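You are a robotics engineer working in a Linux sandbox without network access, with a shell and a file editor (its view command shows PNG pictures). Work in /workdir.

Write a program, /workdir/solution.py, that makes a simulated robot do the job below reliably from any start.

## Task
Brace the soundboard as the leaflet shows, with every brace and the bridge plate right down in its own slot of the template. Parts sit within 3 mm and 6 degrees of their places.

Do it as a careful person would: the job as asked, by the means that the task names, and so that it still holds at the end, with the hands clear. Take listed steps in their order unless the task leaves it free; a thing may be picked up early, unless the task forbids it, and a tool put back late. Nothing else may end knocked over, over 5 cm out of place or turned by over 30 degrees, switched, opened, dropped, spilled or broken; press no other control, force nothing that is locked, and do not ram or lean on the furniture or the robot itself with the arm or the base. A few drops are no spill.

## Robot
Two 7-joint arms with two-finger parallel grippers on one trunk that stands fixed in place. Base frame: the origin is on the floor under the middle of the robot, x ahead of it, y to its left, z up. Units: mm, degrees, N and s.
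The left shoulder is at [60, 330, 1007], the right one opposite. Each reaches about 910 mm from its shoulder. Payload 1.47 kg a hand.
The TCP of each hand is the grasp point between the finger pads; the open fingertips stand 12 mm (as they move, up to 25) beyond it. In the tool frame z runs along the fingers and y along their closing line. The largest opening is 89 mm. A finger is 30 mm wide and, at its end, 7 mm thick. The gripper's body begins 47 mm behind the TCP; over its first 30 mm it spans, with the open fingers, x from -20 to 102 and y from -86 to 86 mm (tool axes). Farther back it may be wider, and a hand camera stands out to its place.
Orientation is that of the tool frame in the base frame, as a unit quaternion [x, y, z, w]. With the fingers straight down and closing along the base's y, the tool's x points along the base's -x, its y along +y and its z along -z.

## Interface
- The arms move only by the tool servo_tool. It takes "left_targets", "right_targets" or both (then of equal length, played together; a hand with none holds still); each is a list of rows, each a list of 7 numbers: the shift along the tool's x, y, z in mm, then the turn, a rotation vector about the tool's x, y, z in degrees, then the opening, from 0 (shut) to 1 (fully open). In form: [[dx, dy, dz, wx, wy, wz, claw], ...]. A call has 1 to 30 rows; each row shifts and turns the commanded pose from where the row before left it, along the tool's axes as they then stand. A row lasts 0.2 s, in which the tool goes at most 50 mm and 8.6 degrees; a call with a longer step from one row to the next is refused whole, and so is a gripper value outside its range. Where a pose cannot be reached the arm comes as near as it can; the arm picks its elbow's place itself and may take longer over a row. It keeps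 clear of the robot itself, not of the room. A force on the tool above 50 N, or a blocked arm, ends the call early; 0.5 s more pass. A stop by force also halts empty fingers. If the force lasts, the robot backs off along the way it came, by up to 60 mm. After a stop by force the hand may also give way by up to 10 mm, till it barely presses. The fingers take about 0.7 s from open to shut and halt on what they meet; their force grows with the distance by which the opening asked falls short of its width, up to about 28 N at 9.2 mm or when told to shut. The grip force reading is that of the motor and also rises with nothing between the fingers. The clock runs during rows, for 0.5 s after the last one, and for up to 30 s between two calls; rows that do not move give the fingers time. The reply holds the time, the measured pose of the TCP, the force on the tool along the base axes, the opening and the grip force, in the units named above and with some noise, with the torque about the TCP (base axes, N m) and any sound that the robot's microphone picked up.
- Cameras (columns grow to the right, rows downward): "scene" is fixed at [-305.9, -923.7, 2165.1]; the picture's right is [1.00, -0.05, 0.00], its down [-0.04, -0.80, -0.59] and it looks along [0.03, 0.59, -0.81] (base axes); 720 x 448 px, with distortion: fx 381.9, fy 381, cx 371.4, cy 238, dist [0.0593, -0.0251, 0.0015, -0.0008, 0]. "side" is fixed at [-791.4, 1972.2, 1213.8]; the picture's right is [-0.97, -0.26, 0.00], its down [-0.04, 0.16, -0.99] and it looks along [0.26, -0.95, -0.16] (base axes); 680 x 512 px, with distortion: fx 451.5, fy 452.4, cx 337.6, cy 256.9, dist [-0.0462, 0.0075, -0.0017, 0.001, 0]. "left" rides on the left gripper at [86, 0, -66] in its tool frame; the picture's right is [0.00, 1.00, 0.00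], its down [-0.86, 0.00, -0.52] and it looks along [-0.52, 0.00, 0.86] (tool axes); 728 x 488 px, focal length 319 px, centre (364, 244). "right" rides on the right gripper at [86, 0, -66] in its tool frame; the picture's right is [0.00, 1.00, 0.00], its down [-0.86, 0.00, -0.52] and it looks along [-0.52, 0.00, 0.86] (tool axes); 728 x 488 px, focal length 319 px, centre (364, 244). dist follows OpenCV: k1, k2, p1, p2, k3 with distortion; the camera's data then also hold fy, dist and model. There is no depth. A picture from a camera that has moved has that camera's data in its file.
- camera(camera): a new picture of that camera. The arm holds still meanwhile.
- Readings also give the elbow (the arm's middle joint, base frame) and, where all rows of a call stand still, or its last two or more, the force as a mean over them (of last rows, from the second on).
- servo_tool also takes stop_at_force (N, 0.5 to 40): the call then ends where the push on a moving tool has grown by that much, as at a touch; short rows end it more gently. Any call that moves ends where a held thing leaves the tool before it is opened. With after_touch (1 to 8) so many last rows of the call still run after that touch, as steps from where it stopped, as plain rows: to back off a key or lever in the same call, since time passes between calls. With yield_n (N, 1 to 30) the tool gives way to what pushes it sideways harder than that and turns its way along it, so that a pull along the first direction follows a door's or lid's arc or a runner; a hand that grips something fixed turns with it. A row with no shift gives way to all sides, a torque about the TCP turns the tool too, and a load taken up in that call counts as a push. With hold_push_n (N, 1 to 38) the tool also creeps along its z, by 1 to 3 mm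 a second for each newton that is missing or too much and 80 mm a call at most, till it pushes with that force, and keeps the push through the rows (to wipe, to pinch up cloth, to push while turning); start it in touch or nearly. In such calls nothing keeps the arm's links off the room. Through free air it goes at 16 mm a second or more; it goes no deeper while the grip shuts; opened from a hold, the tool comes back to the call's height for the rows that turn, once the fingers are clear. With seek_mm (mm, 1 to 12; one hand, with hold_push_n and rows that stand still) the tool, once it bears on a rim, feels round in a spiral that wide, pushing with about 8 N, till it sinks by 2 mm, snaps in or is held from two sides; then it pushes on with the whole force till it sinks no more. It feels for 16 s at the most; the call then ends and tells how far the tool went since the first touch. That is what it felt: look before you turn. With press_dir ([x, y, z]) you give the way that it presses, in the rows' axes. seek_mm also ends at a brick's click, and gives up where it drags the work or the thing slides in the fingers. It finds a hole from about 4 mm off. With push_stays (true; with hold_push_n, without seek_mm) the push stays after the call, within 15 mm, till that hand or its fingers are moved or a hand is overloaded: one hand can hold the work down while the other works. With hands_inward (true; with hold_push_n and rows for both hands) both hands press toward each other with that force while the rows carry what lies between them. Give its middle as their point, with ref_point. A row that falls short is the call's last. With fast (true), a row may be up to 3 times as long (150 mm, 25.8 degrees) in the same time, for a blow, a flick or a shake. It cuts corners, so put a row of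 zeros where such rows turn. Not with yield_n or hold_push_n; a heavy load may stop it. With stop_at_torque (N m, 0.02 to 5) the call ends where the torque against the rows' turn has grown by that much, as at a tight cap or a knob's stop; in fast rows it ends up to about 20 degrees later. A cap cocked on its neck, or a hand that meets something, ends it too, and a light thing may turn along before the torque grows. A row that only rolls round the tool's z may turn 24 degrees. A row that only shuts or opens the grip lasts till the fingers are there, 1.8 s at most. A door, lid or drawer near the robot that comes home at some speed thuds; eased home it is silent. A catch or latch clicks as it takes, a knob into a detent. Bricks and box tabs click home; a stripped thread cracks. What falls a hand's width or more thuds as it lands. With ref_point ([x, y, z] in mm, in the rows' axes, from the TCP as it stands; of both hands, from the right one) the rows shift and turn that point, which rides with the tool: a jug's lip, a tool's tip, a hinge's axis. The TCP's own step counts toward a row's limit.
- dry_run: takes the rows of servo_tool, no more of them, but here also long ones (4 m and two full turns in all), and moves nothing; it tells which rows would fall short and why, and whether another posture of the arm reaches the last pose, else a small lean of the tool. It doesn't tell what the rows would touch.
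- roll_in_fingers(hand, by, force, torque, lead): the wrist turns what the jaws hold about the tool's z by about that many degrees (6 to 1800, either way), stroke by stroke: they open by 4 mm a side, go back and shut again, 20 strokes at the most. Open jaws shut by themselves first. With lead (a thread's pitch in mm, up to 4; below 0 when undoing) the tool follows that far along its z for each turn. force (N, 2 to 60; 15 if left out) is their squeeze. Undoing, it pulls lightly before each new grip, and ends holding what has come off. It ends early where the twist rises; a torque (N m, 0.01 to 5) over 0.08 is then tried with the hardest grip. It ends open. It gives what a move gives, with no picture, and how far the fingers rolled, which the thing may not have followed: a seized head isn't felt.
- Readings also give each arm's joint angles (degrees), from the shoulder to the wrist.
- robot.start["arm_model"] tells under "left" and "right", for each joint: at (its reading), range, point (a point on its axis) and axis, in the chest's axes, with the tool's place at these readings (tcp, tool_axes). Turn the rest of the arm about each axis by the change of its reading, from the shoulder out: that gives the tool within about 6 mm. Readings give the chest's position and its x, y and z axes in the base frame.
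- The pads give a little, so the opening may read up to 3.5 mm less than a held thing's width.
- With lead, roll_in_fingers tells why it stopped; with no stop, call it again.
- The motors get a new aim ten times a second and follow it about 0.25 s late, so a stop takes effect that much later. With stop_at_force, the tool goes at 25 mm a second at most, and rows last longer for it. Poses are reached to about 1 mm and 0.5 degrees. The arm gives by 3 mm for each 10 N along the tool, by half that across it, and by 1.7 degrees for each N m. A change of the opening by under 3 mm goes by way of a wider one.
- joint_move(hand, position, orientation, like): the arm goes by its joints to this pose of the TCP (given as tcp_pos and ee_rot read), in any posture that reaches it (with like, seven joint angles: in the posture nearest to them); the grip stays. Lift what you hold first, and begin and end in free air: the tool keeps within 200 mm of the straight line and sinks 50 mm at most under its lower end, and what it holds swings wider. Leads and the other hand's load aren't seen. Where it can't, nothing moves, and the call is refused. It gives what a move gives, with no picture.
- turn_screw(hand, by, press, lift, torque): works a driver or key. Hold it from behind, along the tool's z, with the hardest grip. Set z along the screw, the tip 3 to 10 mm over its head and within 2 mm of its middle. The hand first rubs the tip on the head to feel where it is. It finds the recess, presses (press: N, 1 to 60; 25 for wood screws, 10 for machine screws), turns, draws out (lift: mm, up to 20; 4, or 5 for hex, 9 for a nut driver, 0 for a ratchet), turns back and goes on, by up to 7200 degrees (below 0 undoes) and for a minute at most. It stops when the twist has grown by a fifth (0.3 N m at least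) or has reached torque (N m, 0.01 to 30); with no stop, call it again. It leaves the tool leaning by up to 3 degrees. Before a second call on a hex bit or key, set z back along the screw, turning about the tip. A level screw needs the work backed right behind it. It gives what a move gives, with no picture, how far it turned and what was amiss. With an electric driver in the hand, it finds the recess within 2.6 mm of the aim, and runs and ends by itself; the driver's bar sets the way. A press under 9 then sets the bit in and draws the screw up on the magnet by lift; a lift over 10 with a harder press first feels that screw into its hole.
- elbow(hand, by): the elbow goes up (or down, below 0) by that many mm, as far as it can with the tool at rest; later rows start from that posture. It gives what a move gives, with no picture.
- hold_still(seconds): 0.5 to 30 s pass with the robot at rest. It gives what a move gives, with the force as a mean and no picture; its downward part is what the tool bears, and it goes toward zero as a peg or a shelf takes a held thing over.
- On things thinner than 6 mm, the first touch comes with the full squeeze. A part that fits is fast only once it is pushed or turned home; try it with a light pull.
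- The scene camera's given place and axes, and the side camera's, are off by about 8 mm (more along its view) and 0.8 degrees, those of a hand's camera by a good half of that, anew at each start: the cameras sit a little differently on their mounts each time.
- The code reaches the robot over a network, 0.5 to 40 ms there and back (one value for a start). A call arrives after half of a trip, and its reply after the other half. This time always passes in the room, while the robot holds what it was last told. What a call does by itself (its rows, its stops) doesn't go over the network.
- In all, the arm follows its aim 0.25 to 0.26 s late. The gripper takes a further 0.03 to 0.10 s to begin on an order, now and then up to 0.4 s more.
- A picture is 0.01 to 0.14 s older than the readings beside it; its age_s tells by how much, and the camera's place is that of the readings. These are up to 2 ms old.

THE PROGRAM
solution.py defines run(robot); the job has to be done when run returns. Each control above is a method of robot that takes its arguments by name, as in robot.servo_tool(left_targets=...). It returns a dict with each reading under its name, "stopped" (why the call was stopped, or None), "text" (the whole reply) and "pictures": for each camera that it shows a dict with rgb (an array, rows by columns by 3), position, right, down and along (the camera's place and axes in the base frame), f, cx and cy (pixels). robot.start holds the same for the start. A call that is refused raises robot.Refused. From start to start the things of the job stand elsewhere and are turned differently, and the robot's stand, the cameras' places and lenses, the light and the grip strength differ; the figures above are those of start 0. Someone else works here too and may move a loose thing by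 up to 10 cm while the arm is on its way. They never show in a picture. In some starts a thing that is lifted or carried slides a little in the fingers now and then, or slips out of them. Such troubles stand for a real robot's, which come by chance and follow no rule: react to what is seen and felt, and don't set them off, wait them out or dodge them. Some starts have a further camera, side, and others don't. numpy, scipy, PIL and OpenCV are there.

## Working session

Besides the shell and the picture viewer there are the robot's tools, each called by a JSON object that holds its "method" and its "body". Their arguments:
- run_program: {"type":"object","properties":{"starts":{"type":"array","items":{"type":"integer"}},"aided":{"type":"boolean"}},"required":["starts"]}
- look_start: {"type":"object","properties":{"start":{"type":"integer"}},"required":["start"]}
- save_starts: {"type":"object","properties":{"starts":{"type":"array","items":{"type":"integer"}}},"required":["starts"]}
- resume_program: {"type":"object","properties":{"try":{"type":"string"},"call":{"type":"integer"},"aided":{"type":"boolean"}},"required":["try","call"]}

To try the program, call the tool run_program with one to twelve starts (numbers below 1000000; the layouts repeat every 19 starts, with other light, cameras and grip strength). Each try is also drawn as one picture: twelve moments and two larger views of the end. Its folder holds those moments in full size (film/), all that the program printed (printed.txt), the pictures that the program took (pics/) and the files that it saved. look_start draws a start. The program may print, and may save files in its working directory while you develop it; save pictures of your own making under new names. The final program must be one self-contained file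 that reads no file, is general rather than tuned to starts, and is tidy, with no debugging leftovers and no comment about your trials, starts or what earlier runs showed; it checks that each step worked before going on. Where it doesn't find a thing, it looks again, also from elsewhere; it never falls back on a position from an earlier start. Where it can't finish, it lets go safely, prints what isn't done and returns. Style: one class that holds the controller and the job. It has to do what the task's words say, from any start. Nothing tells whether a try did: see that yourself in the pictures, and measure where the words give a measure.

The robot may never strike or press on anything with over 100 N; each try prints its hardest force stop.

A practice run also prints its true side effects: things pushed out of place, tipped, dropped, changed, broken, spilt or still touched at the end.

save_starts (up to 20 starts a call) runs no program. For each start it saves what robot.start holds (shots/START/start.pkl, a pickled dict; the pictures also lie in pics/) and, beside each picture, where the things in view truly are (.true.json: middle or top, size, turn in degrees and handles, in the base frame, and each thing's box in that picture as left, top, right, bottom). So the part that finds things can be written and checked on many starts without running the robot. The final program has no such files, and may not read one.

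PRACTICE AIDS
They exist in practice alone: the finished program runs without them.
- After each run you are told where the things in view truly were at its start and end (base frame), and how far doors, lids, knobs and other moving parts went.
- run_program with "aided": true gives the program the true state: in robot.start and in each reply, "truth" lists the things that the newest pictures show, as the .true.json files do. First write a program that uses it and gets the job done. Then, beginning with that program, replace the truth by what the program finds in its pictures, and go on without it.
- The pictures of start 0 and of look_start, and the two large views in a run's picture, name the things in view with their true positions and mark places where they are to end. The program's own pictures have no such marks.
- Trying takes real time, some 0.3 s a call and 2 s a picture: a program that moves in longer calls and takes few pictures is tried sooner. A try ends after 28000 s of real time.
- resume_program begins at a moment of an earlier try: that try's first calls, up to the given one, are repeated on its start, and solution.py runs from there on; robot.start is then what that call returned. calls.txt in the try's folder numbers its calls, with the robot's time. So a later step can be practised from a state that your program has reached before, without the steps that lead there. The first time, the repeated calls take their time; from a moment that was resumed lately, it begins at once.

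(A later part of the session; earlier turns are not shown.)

```bash
cd /workdir && cat > lg.sh <<'E'
#!/bin/bash
grep -v "\] move\|calib\|notch {\|\] bar \|\] plate \|fresh\|gripped\|=====" "$1/printed.txt" | cut -c1-${2:-170}
E
chmod +x lg.sh; ./lg.sh runs/007_start1; grep -B8 LOST runs/007_start[12]/printed.txt | cut -c1-260
```

```text
[0] template left 0.63 [618.   24.  762.1   0.    0.    0. ] [618.99  23.67 760.84   0.25   0.02  -0.25] 0.99 557
[12] joint move right [-0.18  0.05 -0.39  0.11  0.07  0.02] [35.0, 20.4, -4.2, 96.4, 1.6, 63.3, 30.0] [np.float64(31.37433658899868), 25, -10, 90, 5, 65, np.float64(31.01
[65] plan notched brace left cost 0.44 from [-30.89 293.59 -21.    -0.9    0.     0.  ] to [-26.15  26.15   0.   -45.     0.     0.  ] grip [  0.     0.    30.92   0.    
[73] in hand 73 [ 0.19  0.17  1.84 -0.    1.44 -0.15] 0.96 51 expect [-31.12 293.52 -12.65  -0.92   0.06  -0.1 ]
[73]    truth notched brace [-30.93 293.06 -11.99] -1.00 0 [740.0, 757.0]
[77] in hand 77 [ 0.02  0.11  0.17 -0.    0.77 -0.06] 0.96 51 expect [-26.41  26.97  45.39 -44.92  -0.23  -0.12]
[77]    truth notched brace [-25.99  26.04  44.95] -45.00 0 [797.0, 816.0]
[79] touch [0. 0.] -0.16 [-0.19  0.11 -0.16  0.11  0.12  0.08] [-0.1, 0.5, -0.1] [-0.02, -0.04, 0.01]
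[87] inspect notched brace [84, 87] [ 0.97  0.14  0.27 -0.    0.17  0.05] 0.97 359
[87]    truth notched brace [-25.95  26.05   7.95] -45.00 0 [761.0, 778.0]
[89] plan bridging brace right cost 43.62 from [  -1.41 -282.32  -21.     -0.98    0.      0.  ] to [  26.15   26.15    0.   -135.      0.      0.  ] grip [  0.79   0.   
[97] in hand 97 [0.11 0.12 1.45 0.   0.95 0.07] 1.00 62 expect [  -1.48 -281.04  -12.65   -0.99    0.02    0.44]
[97]    truth bridging brace [  -1.71 -281.21  -12.31] -1.00 0 [740.0, 757.0]
[101] in hand 101 [ 2.05  1.29  9.41  0.    8.92 -0.83] 0.96 51 expect [  25.68   27.2    44.8  -134.79    0.17   -0.03]
[101]    truth bridging brace [26.1  26.69 44.84] -135.00 0 [797.0, 815.0]
[103] touch [0. 0.] 6.65 [-0.72 -0.57  6.65  0.09 -0.13  0.21] [0.3, -0.1, -0.2] [0.01, 0.02, 0.01]
[104] touch [-0.8  0. ] 1.35 [-0.89 -0.22  1.35 -0.05  0.17 -0.04] [-1.0, 0.2, -0.7] [0.04, -0.07, -0.03]
[105] touch [-1.6  0. ] 1.35 [-1.23 -0.34  1.35 -0.01  0.27 -0.15] [-0.4, -0.7, -0.3] [0.0, -0.05, -0.04]
[106] touch [0. 0.] 1.35 [-1.23 -0.34  1.35 -0.01  0.27 -0.19] [-0.6, -2.3, 0.8] [-0.05, -0.01, -0.02]
[107] touch [-0.8 -0.8] 1.25 [-1.23 -0.34  1.25 -0.01  0.27 -0.19] [0.8, -2.5, 0.2] [0.0, -0.09, 0.01]
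[108] touch [-0.8  0.8] 1.15 [-1.13 -0.35  1.15  0.09  0.22 -0.2 ] [0.1, -3.5, 4.8] [0.04, -0.12, 0.0]
[109] touch [-2.4  0. ] 1.15 [-1.23 -0.34  1.15 -0.01  0.27 -0.19] [0.6, -3.1, 1.4] [-0.11, 0.05, -0.06]
[110] touch [0.8 0. ] -0.55 [-0.37 -0.16 -0.55  0.06 -0.5   0.06] [2.4, -1.1, 3.2] [-0.23, 0.11, -0.15]
[118] inspect bridging brace [115, 118] [ 0.68 -0.27 -0.59  0.   -0.05  0.02] 0.99 370
[118]    truth bridging brace [26.14 26.7   7.84] -135.00 0 [761.0, 778.0]
[119] plan bridge plate right cost 15.17 from [ -96.99 -448.02   -7.     20.76    0.      0.  ] to [ 0. 63.  0.  0.  0.  0.] grip [  0.     0.    22.09   0.     0.   180.
[127] in hand 127 [ 0.2   0.09 -0.45  0.    0.17 -0.07] 0.99 69 expect [ -97.   -447.11   -5.5    20.93    0.15    0.16]
[127]    truth bridge plate [ -97.18 -446.95   -5.46] -69.00 0 [754.0, 757.0]
[127]    truth plate rest [ -96.17 -446.94  -14.46] -69.00 0 [740.0, 754.0]
[131] in hand 131 [ 0.28 -0.09 -0.19 -0.   -0.68  0.09] 1.00 71 expect [ 0.07 63.58 35.99  0.18 -0.05 -0.21]
[131]    truth bridge plate [ 0.22 63.77 35.83] -90.00 0 [795.0, 798.0]
[133] touch [0. 0.] 6.99 [ 0.36  0.68  6.99  0.02  0.06 -0.16] [-0.5, 0.5, 1.5] [-0.04, -0.01, -0.02]
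[141] inspect bridge plate [138, 141] [ 0.97 -0.1   1.94  0.    0.   -0.14] 0.92 189
[141]    truth bridge plate [ 0.25 62.78  0.83] -90.00 0 [761.0, 764.0]
[143] plan long tone bar left cost 2.38 from [ 16.56 425.77 -21.   177.01   0.     0.  ] to [ -7.36 147.59   0.   158.55   0.     0.  ] grip [-18.33  -0.    30.87 180.   
[151] in hand 151 [-0.46  0.18 -0.75 -0.    0.38  0.11] 1.00 43 expect [ 16.71 425.79 -13.13 177.02   0.4    0.09]
[151]    truth long tone bar [ 17.07 426.06 -12.91] -3.00 0 [740.0, 756.0]
[155] in hand 155 [-2.75 -0.75  6.71 -0.    2.87  0.27] 0.87 39 expect [ -9.65 147.27  42.4  158.44   0.     0.33]
[155]    truth long tone bar [ -9.99 147.04  42.99] -22.00 1 [795.0, 813.0]
[157] touch [0. 0.] -0.29 [-0.47 -0.42 -0.43  0.01  0.41 -0.11] [-2.4, -2.0, 5.3] [0.01, 0.08, 0.02]
[165] inspect long tone bar [162, 165] [ 0.76 -0.67 -0.67  0.   -0.19  0.03] 1.00 250
[165]    truth long tone bar [ -6.95 148.05   8.  ] -21.00 0 [761.0, 777.0]
[166] plan short tone bar left cost 0.56 from [ 23.04 534.51 -21.    34.92   0.     0.  ] to [ 43.47 179.25   0.   -21.45   0.     0.  ] grip [  0.     0.    30.87   0.  
[174] in hand 174 [ 0.03 -0.33 -2.39  0.    0.76 -0.01] 1.00 44 expect [ 23.06 534.7  -13.    35.02  -0.06  -0.02]
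[174]    truth short tone bar [ 23.07 535.06 -12.88] -145.00 0 [740.0, 756.0]
[178] in hand 178 [  7.19  -0.96  -9.02   0.   -14.4    1.51] 0.87 39 expect [ 42.98 178.99  44.63 -21.79   0.2    0.1 ]
[178]    truth short tone bar [ 43.01 179.04  45.06] 158.00 0 [798.0, 814.0]
[180] touch [0. 0.] -0.36 [ 0.25  0.04 -0.36  0.15 -0.03 -0.23] [-0.2, 2.3, 5.4] [0.01, 0.02, 0.03]
[188] inspect short tone bar [185, 188] [-0.65 -0.07 -0.73 -0.    0.06 -0.36] 1.00 211
[188]    truth short tone bar [ 44.05 179.05   8.06] 158.00 0 [761.0, 777.0]
[190] plan finger brace right cost 12.15 from [-179.22 -347.63  -21.     -9.73    0.      0.  ] to [ 90.6   21.47   0.   -24.83   0.     0.  ] grip [ -3.39   0.    35.05 
[198] in hand 198 [ 0.6   0.23  1.39  0.   -0.67 -0.35] 1.00 15 expect [-179.36 -348.32  -13.     -9.54    0.07    0.04]
[198]    truth finger brace [-178.9  -348.71  -13.5 ] -10.00 0 [740.0, 756.0]
[202] in hand 202 [ 1.05  1.24 12.33 -0.   -6.16  0.06] 0.92 11 expect [ 90.03  20.14  44.29 -24.89   0.07   0.07]
[202]    truth finger brace [90.08 19.51 43.89] -25.00 0 [797.0, 813.0]
[204] touch [0. 0.] 0.10 [-0.38  0.26  0.09  0.07  0.07 -0.06] [-1.4, -1.2, 5.1] [-0.01, 0.08, -0.03]
[208] joint move right [-0.44 -0.51  0.16 -0.21 -0.02 -0.07] [30.4, 53.7, -2.3, 42.6, 1.8, 84.0, 53.5] [np.float64(29.407625881038996), 25, -10, 90, 5, 65, np.float64(54.
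[214] inspect finger brace [211, 214] [ 0.05  0.16 -0.19 -0.    0.47  0.1 ] 1.00 112
[214]    truth finger brace [90.12 21.52  7.9 ] -25.00 0 [761.0, 777.0]
[215] plan finger brace right cost 0.28 from [-169.89 -380.43  -21.     -3.43    0.      0.  ] to [-90.6   21.47   0.    24.83   0.     0.  ] grip [  0.     0.    30.87  
[223] in hand 223 [ 1.17  0.13  0.46  0.   -0.8  -0.  ] 1.00 11 expect [-169.73 -379.61  -13.     -3.48    0.18    0.25]
[223]    truth finger brace [-168.99 -379.74  -13.5 ] -3.00 0 [740.0, 756.0]
[227] in hand 227 [ 0.09  0.06 -0.31  0.    0.7  -0.2 ] 1.00 11 expect [-88.63  21.19  43.73  24.66  -0.48  -0.21]
[227]    truth finger brace [-87.91  21.01  43.73] 25.00 1 [796.0, 813.0]
[229] touch [0. 0.] 3.73 [ 1.27  0.13  3.73 -0.03 -0.17 -0.17] [0.2, 0.5, 0.1] [0.0, -0.01, 0.0]
[230] touch [-0.8  0. ] 3.13 [ 0.6  -0.51  3.13 -0.1  -0.51 -0.28] [-1.3, -0.2, -0.6] [0.02, 0.0, 0.0]
[231] touch [0.8 0. ] 2.93 [ 0.82  0.46  2.93 -0.05 -0.28  0.08] [0.2, 0.1, 0.0] [-0.02, -0.01, 0.03]
[232] touch [ 0.  -0.8] 2.93 [ 0.59 -0.47  2.93  0.06 -0.31  0.08] [0.4, 1.0, 0.2] [0.03, 0.03, 0.01]
[233] touch [0.  0.8] 3.13 [ 0.79  0.65  3.13  0.06 -0.31  0.19] [-0.4, -0.4, 0.3] [0.01, -0.03, 0.05]
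[234] touch [-1.6  0. ] 0.63 [-0.83  0.4   0.63  0.09 -0.19  0.08] [-2.6, -1.5, 5.3] [-0.07, 0.07, 0.04]
[242] inspect finger brace [239, 242] [-0.43  0.08 -0.83  0.    0.18 -0.07] 0.99 111
[242]    truth finger brace [-90.88  21.03   7.73] 25.00 0 [761.0, 777.0]
[244] plan wide brace left cost 9.88 from [-78.72 350.81 -21.     2.12   0.     0.  ] to [   0.   -163.16    0.    180.      0.      0.  ] grip [ 48.31   0.    32.47   0.
[252] in hand 252 [ 0.36 -0.13 -1.11 -0.   -0.47  0.03] 1.00 53 expect [-78.65 350.73 -13.08   2.18  -0.09   0.01]
[252]    truth wide brace [-78.93 351.06 -13.03] 2.00 0 [740.0, 756.0]
[257] in hand 257 [ 0.07  0.29 -0.21  0.    0.39 -0.13] 1.00 52 expect [  -0.68 -162.66   42.98 -179.89   -0.1    -0.01]
[257]    truth wide brace [  -0.99 -162.96   42.93] -180.00 0 [796.0, 812.0]
[259] touch [0. 0.] -0.14 [-0.5   0.29 -0.12 -0.01  0.02 -0.  ] [-2.2, 2.1, 4.6] [0.05, 0.03, -0.03]
[262] ASTRAY [-10.53 -35.74  31.72  -7.82 -20.56 124.96] ['left hand out of reach, approached as far as the arm can: row 9 (row 9: the arm is stretched; short by 2.0 mm a
[263] ASTRAY [ 0.29 -0.04 58.39  0.1   0.05  0.  ] ['left hand out of reach, approached as far as the arm can: row 1 (row 1: the arm is stretched; short by 21.0 mm and 0.
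[264] joint move left [ 0.21 -0.4  -0.21  0.04 -0.04  0.12] [46.2, 44.0, -1.6, 63.8, -0.2, 57.3, 45.3] [np.float64(44.99451206002559), 25, -10, 90, 5, 65, np.float64(44.0
[270] inspect wide brace [267, 270] [ 0.17  0.2  -0.5   0.   -0.2   0.  ] 0.96 258
[270]    truth wide brace [   0.05 -162.95    7.93] -180.00 0 [761.0, 777.0]
[272] plan stub brace right cost 42.41 from [ 101.94 -316.04  -21.     -5.98    0.      0.  ] to [-162.  -35.   -3.   55.    0.    0.] grip [ -5.     0.    30.87   0.    
[280] in hand 280 [ 1.7   0.25  2.37  0.   -1.53  0.03] 1.00 9 expect [ 101.39 -317.59  -13.03   -6.47    0.29    0.01]
[280]    truth stub brace [ 101.19 -317.5   -13.23] -6.00 0 [740.0, 756.0]
[284] in hand 284 [-2.48 -0.18 -3.19  0.    1.4  -0.15] 1.00 9 expect [-162.31  -35.94   43.17   54.86    0.     -0.13]
[284]    truth stub brace [-162.07  -35.78   43.64] 55.00 0 [796.0, 813.0]
[286] touch [0. 0.] -0.23 [ 0.08 -0.33 -0.25 -0.18  0.16 -0.14] [-0.4, -0.5, 4.9] [-0.05, 0.09, 0.01]
[294] inspect stub brace [291, 294] [-0.35 -0.18 -1.02  0.    0.61 -0.22] 1.00 84
[294]    truth stub brace [-162.03  -34.77    4.64] 55.00 0 [758.0, 774.0]
[296] plan stub brace left cost 6.20 from [-162.  -35.   -3.   55.    0.    0.] to [125.68  72.52   0.   -24.83   0.     0.  ] grip [ -6.55   0.    33.45   0.   -12.   18
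[304] in hand 304 [-0.62 -0.01 -0.92 -0.    1.07 -0.13] 1.00 9 expect [-161.65  -35.64    5.1    54.99    0.04   -0.03]
[304]    truth stub brace [-161.95  -35.95    4.79] 55.00 1 [758.0, 774.0]
[308] in hand 308 [-0.2   0.01 -0.09  0.   -0.03 -0.11] 1.00 9 expect [124.94  71.8   44.31 -24.74   0.08   0.05]
[308]    truth stub brace [125.01  72.04  44.11] -25.00 1 [797.0, 813.0]
[310] touch [0. 0.] 3.52 [ 1.07 -0.21  3.55  0.13 -0.25  0.09] [-0.1, 0.2, -1.2] [0.0, 0.01, 0.03]
[311] touch [-0.8  0. ] -0.08 [ 0.42  0.48 -0.05  0.13 -0.25  0.09] [-1.7, 1.6, 4.6] [0.1, 0.09, 0.0]
[319] inspect stub brace [316, 319] [ 0.53  0.47 -0.17 -0.    0.5  -0.12] 0.99 83
[319]    truth stub brace [126.05  73.05   8.11] -25.00 0 [761.0, 777.0]
[321] plan stub brace right cost 0.97 from [ -62.8  -373.02  -21.    -11.93    0.      0.  ] to [-125.68   72.52    0.     24.83    0.      0.  ] grip [ -5.     0.    30.
[329] in hand 329 [ 1.4   0.1   1.04 -0.   -1.09 -0.03] 1.00 9 expect [ -62.49 -372.32  -12.99  -11.87   -0.06   -0.08]
[329]    truth stub brace [ -61.96 -372.04  -13.4 ] -12.00 0 [740.0, 756.0]
[333] in hand 333 [ 3.55  0.6   2.22  0.   -1.36 -0.03] 1.00 9 expect [-126.68   72.16   44.71   24.8     0.1    -0.2 ]
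[333]    truth stub brace [-126.77   72.12   41.71] 25.00 1 [795.0, 812.0]
[335] touch [0. 0.] 2.12 [ 0.48  0.55  2.16  0.26 -0.47  0.08] [-0.2, -1.3, 0.2] [0.01, -0.03, 0.0]
[336] touch [-0.8  0. ] 2.12 [ 0.39  0.58  2.16  0.26 -0.47 -0.03] [-0.7, -0.5, 0.8] [0.05, -0.01, -0.01]
[337] touch [0.8 0. ] 2.12 [ 0.39  0.58  2.16  0.26 -0.47 -0.03] [-0.1, -0.2, -0.1] [0.01, -0.04, -0.02]
[338] touch [ 0.  -0.8] 1.92 [ 0.38 -0.34  1.96  0.37 -0.49 -0.03] [-0.2, -0.1, 0.1] [0.06, 0.01, 0.0]
[339] touch [0.  0.8] 2.32 [ 0.21  0.64  2.31 -0.09  0.08 -0.17] [-0.6, -0.9, 0.4] [-0.03, -0.01, 0.02]
[340] touch [-1.6  0. ] 2.02 [-0.45  0.65  2.06 -0.1  -0.51 -0.17] [0.5, -0.5, 0.7] [0.03, -0.07, 0.05]
[341] touch [1.6 0. ] 2.02 [ 0.58 -0.06  2.05 -0.08 -0.39 -0.17] [0.4, -0.4, 0.7] [0.01, -0.02, -0.01]
[342] touch [ 0.  -1.5] 1.92 [ 0.52 -0.3   1.96  0.37 -0.49 -0.03] [-0.1, 1.9, 1.0] [0.08, 0.03, -0.02]
[343] touch [0.  1.5] 1.92 [ 0.53  0.08  1.93 -0.14 -0.14 -0.17] [0.0, 0.1, 1.1] [0.0, -0.01, 0.0]
[344] touch [-2.6  0. ] 1.92 [-0.44 -0.19  1.97  0.12 -0.56 -0.03] [-0.9, 0.5, 7.1] [0.08, -0.07, -0.04]
[345] touch [2.6 0. ] 2.22 [ 0.52 -0.12  2.18  0.35  0.45 -0.03] [-3.0, 0.0, 1.9] [-0.01, 0.01, 0.0]
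[346] touch [-3.6  0. ] 2.12 [-0.67 -0.31  2.13  0.33 -0.13 -0.17] [1.8, 1.7, -0.4] [0.02, -0.08, -0.01]
[347] touch [3.6 0. ] 2.42 [ 0.66 -0.27  2.39 -0.26  0.35 -0.03] [-2.3, -2.4, 1.6] [-0.02, 0.02, -0.03]
[355] inspect stub brace [352, 355] [ 0.79 -0.48 -0.63 -0.    0.24 -0.07] 1.00 80
[355]    truth stub brace [-124.74   72.13    7.72] 25.00 0 [761.0, 777.0]
[356] plan stub brace right cost 11.45 from [ -44.97 -321.33  -21.   -174.64    0.      0.  ] to [  64.05 -119.1     0.    -90.      0.      0.  ] grip [ -5.    -0.    30
[364] in hand 364 [ 0.12 -0.    0.01 -0.    0.02 -0.  ] 1.00 2 expect [ -45.24 -320.67  -12.97 -174.77   -0.29   -0.03]
[364]    truth stub brace [ -45.82 -321.09  -13.37] 5.00 0 [740.0, 756.0]
[366] LOST [  -3.8  -243.53    0.  ]
[376] plan stub brace right cost 11.45 from [  62.19 -414.54  -21.   -174.96    0.      0.  ] to [ -64.05 -119.1     0.    -90.      0.      0.  ] grip [ -5.    -0.    30
[384] in hand 384 [-0.17  0.   -0.01  0.   -0.03 -0.01] 1.00 2 expect [  62.15 -414.86  -13.   -175.      0.04    0.21]
[384]    truth stub brace [  61.92 -414.39  -13.3 ] 5.00 0 [740.0, 756.0]
[388] in hand 388 [-0.91  0.   -0.06  0.   -0.17 -0.1 ] 1.00 3 expect [ -63.13 -120.15   43.87  -90.08    0.27   -0.03]
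[388]    truth stub brace [ -63.31 -120.06   41.7 ] 90.00 1 [795.0, 812.0]
[390] touch [0. 0.] 1.30 [-0.05  0.33  1.33  0.13 -0.38 -0.16] [0.2, 0.0, 0.2] [-0.01, -0.03, 0.06]
[391] touch [-0.8  0. ] 1.20 [-0.45  0.53  1.23  0.13 -0.38 -0.16] [-3.1, -2.6, 6.0] [-0.19, 0.09, 0.0]
[392] touch [0.8 0. ] 1.40 [ 0.55  0.43  1.43  0.13 -0.38 -0.16] [-2.4, -0.6, 5.8] [-0.16, 0.09, 0.0]
[393] touch [ 0.  -0.8] 1.20 [-0.38 -0.12  1.21  0.05 -0.14 -0.16] [-0.7, 0.9, 0.2] [-0.01, 0.01, 0.01]
[394] touch [0.  0.8] 1.30 [-0.35  0.25  1.33 -0.19 -0.38 -0.16] [-0.7, -0.5, -0.3] [-0.06, 0.02, 0.03]
[395] touch [-1.6  0. ] 1.30 [-0.48  0.26  1.31  0.21 -0.14 -0.32] [-0.9, -1.7, 0.3] [-0.05, -0.05, -0.02]
[396] touch [1.6 0. ] 1.10 [-0.44  0.2   1.12  0.46 -0.22 -0.24] [-2.0, -2.8, 7.1] [-0.16, 0.06, 0.01]
[397] touch [ 0.  -1.5] 1.40 [-0.53 -0.61  1.4   0.46 -0.06 -0.32] [1.9, -2.6, -0.5] [-0.06, -0.1, 0.04]
[398] touch [0.  1.5] 1.30 [-0.36  0.12  1.35 -0.03 -0.54 -0.32] [-0.9, -1.8, 1.8] [-0.04, 0.07, 0.02]
[399] touch [-2.6  0. ] 1.30 [-0.31  0.17  1.34  0.05 -0.46 -0.32] [-0.9, -0.6, 0.6] [-0.02, 0.04, -0.02]
[400] touch [2.6 0. ] 1.10 [ 0.7  -0.63  1.13  0.05 -0.3  -0.24] [0.5, 2.2, 1.3] [0.09, -0.01, 0.01]
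[401] touch [-3.6  0. ] 1.20 [-0.35 -0.6   1.23  0.3  -0.38 -0.32] [-1.0, -1.1, 7.1] [-0.12, 0.01, 0.0]
[402] touch [3.6 0. ] 1.50 [ 0.8  -0.79  1.47  0.46  0.27  0.  ] [1.0, 0.0, 1.6] [-0.04, -0.02, -0.02]
[410] inspect stub brace [407, 410] [ 0.34 -0.73 -0.55  0.   -0.56 -0.1 ] 1.00 84
[410]    truth stub brace [ -64.27 -119.04    7.7 ] 90.00 0 [761.0, 777.0]
cpu 35.912723083 calls 411
runs/007_start1/printed.txt-[359] fresh 359 [-0.08 -0.51  0.    0.    0.   -0.34] 1.00 48
runs/007_start1/printed.txt-[360] move right [ -39.66 -319.62   33.74    5.23   -0.17 -179.87] err [ 0.43 -0.92  0.13  0.13  0.17  0.09] F [0.4, -0.1, 0.8] w 17.60 q7 -5.70 t 557.70 
runs/007_start1/printed.txt-[361] move right [ -39.34 -320.21   10.14    5.23   -0.29 -179.88] err [ 0.7  -0.3  -0.27  0.12  0.29  0.09] F [1.0, -0.1, 0.5] w 17.60 q7 -6.10 t 559.40 
runs/007_start1/printed.txt-[362] gripped 7.90 27.50 [0.5, 0.3, -0.2] rel [ 1.1  -0.37 -0.57  0.03 -0.29  0.09]
runs/007_start1/printed.txt-[364] in hand 364 [ 0.12 -0.    0.01 -0.    0.02 -0.  ] 1.00 2 expect [ -45.24 -320.67  -12.97 -174.77   -0.29   -0.03]
runs/007_start1/printed.txt-[364]    truth stub brace [ -45.82 -321.09  -13.37] 5.00 0 [740.0, 756.0]
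runs/007_start1/printed.txt-[365] move right [ -39.39 -320.04   66.74    5.23    0.41  179.92] err [-0.44 -0.49  0.7  -0.07 -0.41  0.09] F [0.4, -0.4, -0.5] w 7.90 q7 -4.80 t 563.30 
runs/007_start1/printed.txt-[366] move right [   1.03 -239.75   67.91   38.12    0.05 -179.98] err [-126.75  -63.02   -0.47    0.04   -0.04   51.88] F [-1.2, 1.3, -0.3] w 0.00 q7 -28.30 t 565.40 stopped in row 9 (right hand): the held thing left the tool;
runs/007_start1/printed.txt:[366] LOST [  -3.8  -243.53    0.  ]
```

```bash
cd /workdir && ./lg.sh runs/007_start2
```

```text
[0] template left 0.61 [672.  -30.  762.1   0.    0.    0. ] [669.27 -29.37 763.57   0.03  -0.17   0.1 ] 1.00 594
[12] joint move right [ 0.33 -0.1  -0.49  0.17 -0.12 -0.05] [29.9, 23.5, -5.9, 91.5, 2.8, 65.2, 23.3] [np.float64(25.137160014107184), 25, -10, 90, 5, 65, np.float64(25.0
[65] plan notched brace left cost 0.43 from [-30.76 311.99 -21.    -1.55   0.     0.  ] to [-26.15  26.15   0.   -45.     0.     0.  ] grip [  0.     0.    30.92   0.    
[73] in hand 73 [ 0.   -0.12  0.52  0.    0.06 -0.07] 0.98 43 expect [-30.84 311.4  -12.65  -1.43   0.12  -0.1 ]
[73]    truth notched brace [-30.77 311.03 -12.17] -1.00 0 [740.0, 757.0]
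[77] in hand 77 [ 0.05 -0.17 -0.95 -0.   -0.59  0.02] 1.00 44 expect [-25.18  26.16  41.85 -44.73  -0.03  -0.1 ]
[77]    truth notched brace [-25.06  26.01  41.73] -45.00 0 [794.0, 812.0]
[79] touch [0. 0.] -0.60 [ 0.39  0.41 -0.6  -0.1  -0.03 -0.09] [0.5, -0.1, 2.0] [-0.15, -0.16, 0.06]
[87] inspect notched brace [84, 87] [ 0.58  0.22  0.79  0.   -0.03  0.01] 0.97 358
[87]    truth notched brace [-26.06  26.02   7.73] -45.00 0 [761.0, 778.0]
[89] plan bridging brace right cost 38.28 from [ -32.22 -277.92  -21.      2.51    0.      0.  ] to [  26.15   26.15    0.   -135.      0.      0.  ] grip [  1.56   0.   
[97] in hand 97 [-0.01 -0.16 -0.18  0.    0.2   0.02] 1.00 49 expect [ -32.22 -277.26  -12.65    2.65   -0.11   -0.05]
[97]    truth bridging brace [ -32.48 -276.93  -12.06] 3.00 0 [740.0, 757.0]
[101] in hand 101 [-0.05 -0.04 -0.74  0.    0.68  0.02] 1.00 51 expect [  26.23   24.76   45.05 -134.92    0.03   -0.08]
[101]    truth bridging brace [26.09 24.94 45.05] -135.00 0 [797.0, 815.0]
[103] touch [0. 0.] 7.50 [-0.94 -0.83  7.49 -0.15 -0.44  0.04] [0.3, 0.4, 0.3] [0.02, 0.0, 0.0]
[104] touch [-0.8  0. ] 7.50 [-2.56 -0.17  7.5   0.24 -0.1   0.05] [0.8, 0.3, 1.2] [-0.01, 0.03, 0.01]
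[105] touch [0.8 0. ] 0.00 [-0.26  0.44  0.02  0.19  0.41 -0.06] [-4.4, -3.4, 4.4] [0.13, -0.14, -0.03]
[108] ASTRAY [ 10.09 -38.86  52.63  -4.37 -12.28 100.04] ['right hand out of reach, approached as far as the arm can: row 13 (row 13: the arm is stretched; short by 3.0 m
[109] ASTRAY [ 1.87  1.54 47.84 -0.15 -0.05  0.1 ] ['right hand out of reach, approached as far as the arm can: row 1 (row 1: the arm is stretched; short by 20.0 mm and 0
[110] joint move right [ 0.37  0.12 -0.29 -0.01 -0.3   0.01] [18.9, 43.1, 3.3, 63.4, -1.5, 63.9, -23.4] [np.float64(21.18738517939185), 25, -10, 90, 5, 65, np.float64(-23
[116] inspect bridging brace [113, 116] [ 0.32  0.21 -0.21  0.    0.02  0.02] 0.99 370
[116]    truth bridging brace [27.12 25.94  8.05] -135.00 0 [761.0, 778.0]
[117] plan bridge plate right cost 23.63 from [  27.7  -459.82   -7.     -7.92    0.      0.  ] to [ 0. 63.  0.  0.  0.  0.] grip [ -0.7    0.    22.81   0.    -6.   180.
[125] in hand 125 [-0.08  0.05  0.32  0.    0.46  0.46] 1.00 68 expect [  27.56 -459.51   -5.5    -7.7    -0.04   -0.05]
[125]    truth bridge plate [  27.13 -459.06   -5.03] -97.00 1 [754.0, 758.0]
[125]    truth plate rest [  28.14 -460.06  -14.03] -98.00 0 [740.0, 754.0]
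[129] in hand 129 [-0.04 -0.14  0.8   0.   -0.4   0.39] 0.97 67 expect [ 0.64 65.03 39.05 -0.34 -0.13  0.14]
[129]    truth bridge plate [ 1.17 64.99 40.03] -90.00 1 [798.0, 803.0]
[131] touch [0. 0.] 8.05 [ 1.27  0.69  8.05 -0.   -0.13  0.11] [-0.2, -0.6, 0.5] [-0.02, 0.04, 0.01]
[139] inspect bridge plate [136, 139] [1.34 0.27 1.88 0.   0.67 0.12] 0.89 184
[139]    truth bridge plate [ 0.21 63.    1.03] -90.00 0 [761.0, 764.0]
[141] plan long tone bar left cost 2.37 from [-79.26 390.8  -21.   175.75   0.     0.  ] to [ -7.36 147.59   0.   158.55   0.     0.  ] grip [-18.33  -0.    30.87 180.   
[149] in hand 149 [-0.16  0.42 -0.71 -0.    0.75  0.21] 1.00 43 expect [-79.25 391.81 -13.   175.58  -0.01  -0.13]
[149]    truth long tone bar [-78.69 392.08 -13.14] -4.00 0 [740.0, 756.0]
[153] in hand 153 [-0.09  0.27 -0.64  0.    0.32  0.08] 1.00 43 expect [ -6.65 148.74  41.96 158.85  -0.17  -0.22]
[153]    truth long tone bar [ -6.93 148.99  41.77] -21.00 0 [795.0, 811.0]
[155] touch [0. 0.] -0.39 [ 0.12  0.59 -0.37  0.34 -0.06 -0.06] [0.1, 0.9, 3.4] [0.13, 0.22, 0.01]
[163] inspect long tone bar [160, 163] [ 0.75  0.42 -1.03  0.   -0.17 -0.21] 1.00 250
[163]    truth long tone bar [ -7.94 147.     7.77] -22.00 0 [761.0, 777.0]
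[164] plan short tone bar left cost 0.22 from [-124.28  503.01  -21.      0.72    0.      0.  ] to [ 43.47 179.25   0.   -21.45   0.     0.  ] grip [  0.     0.    30.87 
[172] in hand 172 [ 0.71 -0.42 -1.22 -0.   -1.31  0.2 ] 1.00 39 expect [-123.71  501.58  -13.      0.63   -0.11   -0.1 ]
[172]    truth short tone bar [-123.57  502.13  -13.1 ] -179.00 0 [740.0, 756.0]
[176] in hand 176 [ 4.5  -0.52 -4.87  0.   -9.33  0.59] 0.73 35 expect [ 42.27 176.54  40.37 -21.38   0.12  -0.  ]
[176]    truth short tone bar [ 43.09 175.94  40.78] 159.00 0 [794.0, 810.0]
[178] touch [0. 0.] -0.73 [ 0.08  0.03 -0.73 -0.    0.12  0.07] [-1.7, -0.7, 3.5] [0.0, 0.02, 0.02]
[186] inspect short tone bar [183, 186] [-0.27 -0.03 -0.47 -0.   -0.02  0.01] 1.00 208
[186]    truth short tone bar [ 44.09 178.95   7.78] 159.00 0 [761.0, 777.0]
[188] plan finger brace right cost 15.03 from [-179.52 -344.48  -21.   -177.35    0.      0.  ] to [ 90.6   21.47   0.   155.17   0.     0.  ] grip [  3.71  -0.    35.   
[196] in hand 196 [-0.49  0.01  0.2   0.    0.52 -0.03] 0.92 11 expect [-179.55 -343.75  -13.02 -177.58   -0.25   -0.05]
[196]    truth finger brace [-179.62 -343.63  -13.22] 2.00 0 [740.0, 756.0]
[198] ASTRAY [-24.33 144.94 -18.16   4.99  -0.15  -7.23] ['right hand out of reach, approached as far as the arm can: row 16 (row 16: joint 1 at its end (1 is at the shou
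[199] ASTRAY [-47.26   1.81  70.43  -0.03  -0.     0.11] ['right hand out of reach, approached as far as the arm can: row 1 (row 1: joint 1 at its end (1 is at the should
[199] REFUSED it found no way there; nothing moved
[200] ASTRAY [-14.66 146.34 -29.34   5.01  -0.04  -7.22] ['right hand out of reach, approached as far as the arm can: row 1 (row 1: joint 1 at its end (1 is at the should
[202] in hand 202 [-0.05  0.2  -3.94  0.   -4.98  0.13] 0.87 13 expect [  3.14 -98.72  59.52 163.96  -0.04   0.03]
[202]    truth finger brace [  3.81 -99.02  60.  ] -16.00 0 [812.0, 829.0]
[203] ASTRAY [  0.77 146.34 -51.37   5.01  -0.04  -7.22] ['right hand out of reach, approached as far as the arm can: row 1 (row 1: joint 1 at its end (1 is at the should
[205] ASTRAY [-8.48 27.2  -0.69  0.99 -0.14 -0.77] ['right hand out of reach, approached as far as the arm can: row 14 (row 14: joint 1 at its end (1 is at the shoulder);
[205] touch [0. 0.] 4.72 [ 27.4  145.44   4.71  -0.33  -0.2    8.3 ] [0.0, 1.0, -0.1] [0.03, -0.01, -0.01]
[206] ASTRAY [-5.8  35.41 -4.    0.4   0.12 -0.25] ['right hand out of reach, approached as far as the arm can: row 13 (row 13: joint 1 at its end (1 is at the shoulder);
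[206] touch [-0.8  0. ] 6.52 [ 24.05 148.68   6.52  -0.45  -0.04   6.87] [-0.2, -0.4, -0.5] [-0.02, -0.01, 0.02]
[207] ASTRAY [-1.78 39.29  2.85  0.21 -0.38  1.36] ['right hand out of reach, approached as far as the arm can: row 26 (row 26: joint 1 at its end (1 is at the shoulder);
[207] touch [0.8 0. ] 4.93 [ 15.3  154.24   4.91  -1.29  -0.46   4.35] [-0.9, -0.4, 0.8] [-0.03, -0.01, 0.03]
[208] ASTRAY [-3.95 33.53 -4.43  0.53  0.03 -0.18] ['right hand out of reach, approached as far as the arm can: row 6 (row 6: joint 1 at its end (1 is at the shoulder); s
[208] touch [ 0.  -0.8] 7.73 [ 15.78 154.71   7.72  -1.35  -0.32   3.88] [0.2, 0.3, 0.3] [-0.02, 0.03, 0.0]
[209] ASTRAY [-3.76 36.22 -0.3   0.38 -0.16 -0.27] ['right hand out of reach, approached as far as the arm can: row 9 (row 9: joint 1 at its end (1 is at the shoulder); s
[209] touch [0.  0.8] 6.43 [ 13.81 157.74   6.41  -1.21  -0.4    3.48] [0.4, -0.5, 0.1] [0.0, 0.01, 0.01]
[210] ASTRAY [-3.07 34.52 -2.1   0.78 -0.15  0.2 ] ['right hand out of reach, approached as far as the arm can: row 10 (row 10: joint 1 at its end (1 is at the shoulder);
[210] touch [-1.6  0. ] 7.83 [ 12.73 158.73   7.82  -1.71  -0.48   3.02] [-0.3, -0.4, 0.1] [0.01, 0.0, 0.01]
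[211] ASTRAY [-0.75 37.77 -1.63 -0.27 -0.59  0.82] ['right hand out of reach, approached as far as the arm can: row 14 (row 14: joint 1 at its end (1 is at the shoulder);
[211] touch [1.6 0. ] 9.03 [ 10.65 162.11   8.99  -1.57  -0.97   1.55] [0.2, 0.7, 0.2] [0.02, -0.03, 0.0]
[212] ASTRAY [-1.24 36.02 -0.75  0.18 -0.18  0.45] ['right hand out of reach, approached as far as the arm can: row 12 (row 12: joint 1 at its end (1 is at the shoulder);
[212] touch [ 0.  -1.5] 8.13 [  9.2  163.53   8.09  -1.64  -0.95   0.96] [-0.3, -0.1, 0.0] [-0.02, -0.03, -0.01]
[213] ASTRAY [-0.42 35.88  0.75  0.42 -0.01  0.91] ['right hand out of reach, approached as far as the arm can: row 17 (row 17: joint 1 at its end (1 is at the shoulder);
[213] touch [0.  1.5] 7.33 [  6.72 164.6    7.31  -2.15  -0.77   0.25] [0.6, 0.7, 0.2] [-0.02, 0.01, -0.02]
[214] ASTRAY [-0.31 36.03  0.74 -0.11 -0.09  1.04] ['right hand out of reach, approached as far as the arm can: row 11 (row 11: joint 1 at its end (1 is at the shoulder);
[214] touch [-2.6  0. ] 7.13 [  4.61 167.19   7.11  -2.23  -0.72  -0.72] [0.7, 0.8, -0.2] [-0.02, -0.01, 0.02]
[215] ASTRAY [ 1.32 37.16  4.08 -0.3  -0.2   1.79] ['right hand out of reach, approached as far as the arm can: row 20 (row 20: joint 1 at its end (1 is at the shoulder);
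[215] touch [2.6 0. ] 5.23 [  1.31 170.72   5.21  -2.56  -0.8   -2.22] [-0.2, 0.4, 0.7] [0.0, 0.01, 0.02]
[216] ASTRAY [ 1.18 34.   -1.88  0.27 -0.17  0.67] ['right hand out of reach, approached as far as the arm can: row 4 (row 4: joint 1 at its end (1 is at the shoulder); s
[216] touch [-3.6  0. ] 8.23 [  1.61 171.23   8.22  -2.66  -0.82  -2.19] [0.3, 0.3, -0.6] [0.02, 0.01, 0.01]
[217] ASTRAY [ 2.79 37.03  2.64 -0.1  -0.39  1.81] ['right hand out of reach, approached as far as the arm can: row 13 (row 13: joint 1 at its end (1 is at the shoulder);
[217] touch [3.6 0. ] 7.03 [ -0.43 173.36   7.01  -3.08  -1.06  -3.28] [0.1, 0.5, 0.3] [0.01, 0.0, 0.0]
[218] ASTRAY [ 1.74 33.38  0.25  0.13 -0.19  0.86] ['right hand out of reach, approached as far as the arm can: row 17 (row 17: joint 1 at its end (1 is at the shoulder);
[218] touch [0. 0.] 8.33 [ -0.25 173.22   8.31  -3.08  -1.06  -3.28] [0.0, 0.4, 0.1] [0.03, 0.0, 0.0]
[220] ASTRAY [-3.92  1.23  5.61 -0.21  0.04  0.31] ['right hand out of reach, approached as far as the arm can: row 4 (row 4: joint 1 at its end (1 is at the shoulder); s
[221] ASTRAY [-43.88   5.96  64.23   0.    -0.    -0.  ] ['right hand out of reach, approached as far as the arm can: row 1 (row 1: joint 1 at its end (1 is at the should
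[222] joint move right [ 0.13  0.6   0.42 -0.11  0.1   0.02] [25.2, 48.8, -1.7, 52.4, 1.4, 73.8, 48.6] [np.float64(24.409579308537854), 25, -10, 90, 5, 65, np.float64(49.
[228] inspect finger brace [225, 228] [ 0.13 -1.43  3.61 -0.    0.47 -0.23] 0.60 67
[229] plan finger brace right cost 0.76 from [-194.18 -424.42  -21.    -79.61    0.      0.  ] to [ -90.6    21.47    0.   -155.17    0.      0.  ] grip [ -0.    -0.    3
[237] in hand 237 [-0.1  -0.01  0.14 -0.    0.35 -0.04] 1.00 11 expect [-194.71 -424.55  -13.    -79.73   -0.02    0.22]
[237]    truth finger brace [-194.79 -424.6   -13.25] 100.00 0 [740.0, 756.0]
[241] in hand 241 [ 0.14 -0.03 -0.1   0.   -0.22 -0.15] 1.00 11 expect [ -90.56   23.7    42.17 -155.05    0.02   -0.34]
[241]    truth finger brace [-89.92  23.18  41.93] 25.00 0 [795.0, 811.0]
[243] touch [0. 0.] 2.57 [-0.46 -0.33  2.57  0.24  0.01  0.12] [0.5, 0.1, -0.1] [0.0, -0.01, 0.04]
[244] touch [-0.8  0. ] 2.67 [-0.72 -0.11  2.67  0.23  0.48  0.01] [0.5, -0.1, 0.5] [-0.01, -0.02, 0.01]
[245] touch [0.8 0. ] 0.07 [ 0.45 -0.34  0.07  0.02  0.06  0.01] [1.0, -0.3, 0.5] [-0.01, -0.02, 0.01]
[253] inspect finger brace [250, 253] [ 0.3  -0.36 -0.19  0.   -0.09 -0.1 ] 1.00 112
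[253]    truth finger brace [-90.88  22.18   7.93] 25.00 0 [761.0, 777.0]
[255] plan wide brace left cost 23.26 from [-43.33 349.45 -21.     2.     0.     0.  ] to [   0.   -163.16    0.      0.      0.      0.  ] grip [ -3.81   0.    35.14   0
[263] in hand 263 [-0.79 -0.51 -1.43 -0.   -1.95  0.06] 1.00 62 expect [-43.42 348.94 -13.02   2.08   0.31  -0.05]
[263]    truth wide brace [-43.73 349.05 -13.16] 2.00 0 [740.0, 756.0]
[267] in hand 267 [-0.51 -0.28  1.78  0.    0.45  0.01] 0.95 59 expect [  -2.91 -165.12   42.63   -0.24   -0.16   -0.16]
[267]    truth wide brace [  -3.26 -165.02   42.66] 0.00 1 [795.0, 813.0]
[269] touch [0. 0.] -0.38 [-0.49  0.1  -0.37 -0.06 -0.16 -0.2 ] [-0.7, 2.0, 2.8] [0.05, 0.12, -0.01]
[277] inspect wide brace [274, 277] [-1.23  0.27 -0.79  0.   -0.09 -0.1 ] 1.00 271
[277]    truth wide brace [  -0.26 -163.01    7.66] 0.00 0 [761.0, 777.0]
[279] plan stub brace right cost 57.28 from [ -88.22 -415.39  -21.    -19.01    0.      0.  ] to [-162.  -35.   -3.   55.    0.    0.] grip [ -5.     0.    30.87   0.    
[287] in hand 287 [ 1.15 -0.03  1.12  0.   -1.23 -0.03] 1.00 7 expect [ -88.32 -415.96  -12.99  -19.01   -0.13    0.27]
[287]    truth stub brace [ -87.77 -415.82  -13.14] -19.00 0 [740.0, 756.0]
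[291] in hand 291 [-2.76 -0.16 -2.58 -0.    1.67 -0.11] 1.00 7 expect [-162.92  -36.03   43.68   54.81    0.06    0.01]
[291]    truth stub brace [-163.04  -35.67   43.85] 55.00 0 [797.0, 813.0]
[293] touch [0. 0.] -0.21 [ 1.21 -0.24 -0.2  -0.1  -0.14  0.42] [-1.1, -0.1, 6.9] [0.02, 0.01, 0.04]
[301] inspect stub brace [298, 301] [ 1.06 -0.26 -0.77  0.    0.36  0.31] 1.00 84
[301]    truth stub brace [-161.    -33.67    4.85] 55.00 0 [758.0, 774.0]
[303] plan stub brace left cost 20.94 from [-162.  -35.   -3.   55.    0.    0.] to [125.68  72.52   0.   -24.83   0.     0.  ] grip [ -7.26   0.    34.3    0.   -18.   1
[305] joint move left [ 0.23 -0.19 -0.15 -0.01  0.19  0.17] [58.5, 30.3, -13.2, 83.3, -11.8, 71.2, 106.0] [np.float64(42.10607161127265), 25, -10, 90, 5, 65, np.float64(9
[313] in hand 313 [-0.59 -0.12 -2.    0.    1.44 -0.08] 1.00 9 expect [-161.5   -34.43    4.98   55.46    0.17    0.  ]
[313]    truth stub brace [-161.13  -33.84    4.72] 55.00 1 [758.0, 774.0]
[317] in hand 317 [ 0.14 -0.14  0.19 -0.   -0.25 -0.13] 1.00 9 expect [125.44  73.13  43.35 -24.64  -0.27  -0.12]
[317]    truth stub brace [125.99  72.85  42.73] -25.00 1 [796.0, 813.0]
[319] touch [0. 0.] 0.71 [ 0.22 -0.39  0.73  0.02 -0.14 -0.15] [0.4, 0.2, 0.3] [0.03, -0.02, -0.01]
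[327] inspect stub brace [324, 327] [ 0.39 -0.55 -0.57 -0.    0.31 -0.2 ] 1.00 84
[327]    truth stub brace [125.98  71.86   7.73] -25.00 0 [761.0, 777.0]
[329] plan stub brace right cost 5.79 from [ 119.3  -402.66  -21.    -13.91    0.      0.  ] to [-125.68   72.52    0.     24.83    0.      0.  ] grip [ -6.55   0.    33.
[337] in hand 337 [ 0.34 -0.06  0.65  0.   -0.83 -0.  ] 1.00 9 expect [ 119.01 -403.14  -13.    -14.23    0.01   -0.12]
[337]    truth stub brace [ 119.26 -403.25  -12.93] -14.00 0 [740.0, 756.0]
[341] in hand 341 [-0.67 -0.08 -0.53  0.    0.78 -0.05] 1.00 9 expect [-125.38   71.63   43.44   24.87   -0.08    0.14]
[341]    truth stub brace [-124.82   71.25   42.9 ] 25.00 1 [796.0, 813.0]
[343] touch [0. 0.] 3.23 [ 1.4  -0.69  3.26  0.09 -0.31  0.03] [-0.8, -0.4, 0.5] [0.02, 0.02, 0.0]
[344] touch [-0.8  0. ] -0.27 [ 0.76 -0.22 -0.26 -0.44 -0.07 -0.02] [-1.7, -2.6, 3.3] [-0.11, 0.1, -0.02]
[352] inspect stub brace [349, 352] [ 0.71 -0.09 -0.13 -0.   -0.15 -0.03] 1.00 82
[352]    truth stub brace [-124.78   72.25    7.9 ] 25.00 0 [761.0, 777.0]
[353] plan stub brace right cost 17.45 from [  25.52 -335.83  -21.   -160.47    0.      0.  ] to [  64.05 -119.1     0.     90.      0.      0.  ] grip [ -5.79   0.    32
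[361] in hand 361 [-0.16 -0.06 -0.05  0.    0.02 -0.02] 1.00 9 expect [  25.53 -335.6   -13.02 -160.52    0.27   -0.17]
[361]    truth stub brace [  25.39 -336.05  -13.01] 20.00 0 [740.0, 756.0]
[366] in hand 366 [-0.29 -0.06 -0.16  0.    0.16 -0.03] 1.00 9 expect [  62.58 -119.18   44.85   89.96    0.16   -0.06]
[366]    truth stub brace [  62.79 -119.14   45.06] -90.00 0 [798.0, 814.0]
[368] touch [0. 0.] 2.87 [-0.   -0.27  2.85 -0.06  0.16 -0.04] [-0.7, 0.4, 1.2] [0.0, 0.04, 0.01]
[369] touch [-0.8  0. ] 2.77 [-0.9  -0.27  2.75 -0.06  0.16 -0.04] [-1.0, -0.1, -0.3] [0.01, 0.02, -0.04]
[370] touch [0.8 0. ] 3.27 [ 0.4  -0.47  3.25 -0.06  0.16 -0.04] [-0.6, -0.1, 1.0] [-0.02, 0.05, -0.03]
[371] touch [ 0.  -0.8] 3.77 [-0.36 -1.13  3.76  0.02  0.08 -0.03] [-0.3, -0.5, 0.3] [0.0, 0.0, -0.04]
[372] touch [0.  0.8] -0.13 [ 0.2  -0.38 -0.15 -0.06  0.15 -0.12] [-2.2, -1.6, 4.5] [-0.05, 0.1, -0.06]
[380] inspect stub brace [377, 380] [-0.06 -0.22 -0.5   0.    0.51 -0.18] 1.00 84
[380]    truth stub brace [  63.82 -119.14    8.06] -90.00 0 [761.0, 777.0]
[381] plan stub brace right cost 11.44 from [ -75.67 -344.88  -21.   -173.81    0.      0.  ] to [ -64.05 -119.1     0.    -90.      0.      0.  ] grip [ -5.    -0.    30
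[389] in hand 389 [ 0.03 -0.    0.    0.    0.01 -0.  ] 1.00 2 expect [ -75.68 -345.79  -12.89 -174.05   -0.07    0.22]
[389]    truth stub brace [ -75.63 -345.85  -13.11] 6.00 0 [740.0, 756.0]
[393] in hand 393 [-0.34  0.   -0.03 -0.   -0.08 -0.02] 1.00 2 expect [ -64.86 -120.02   44.74  -89.96    0.01   -0.1 ]
[393]    truth stub brace [ -65.22 -119.88   44.93] 90.00 0 [798.0, 814.0]
[395] touch [0. 0.] 0.14 [ 0.52  0.4   0.14 -0.1   0.01 -0.12] [-2.6, -0.5, 5.0] [-0.03, 0.03, -0.05]
[403] inspect stub brace [400, 403] [ 0.45  0.46 -0.47  0.   -0.   -0.31] 1.00 84
[403]    truth stub brace [ -64.18 -118.87    7.93] 90.00 0 [761.0, 777.0]
cpu 35.315062573000006 calls 404
```

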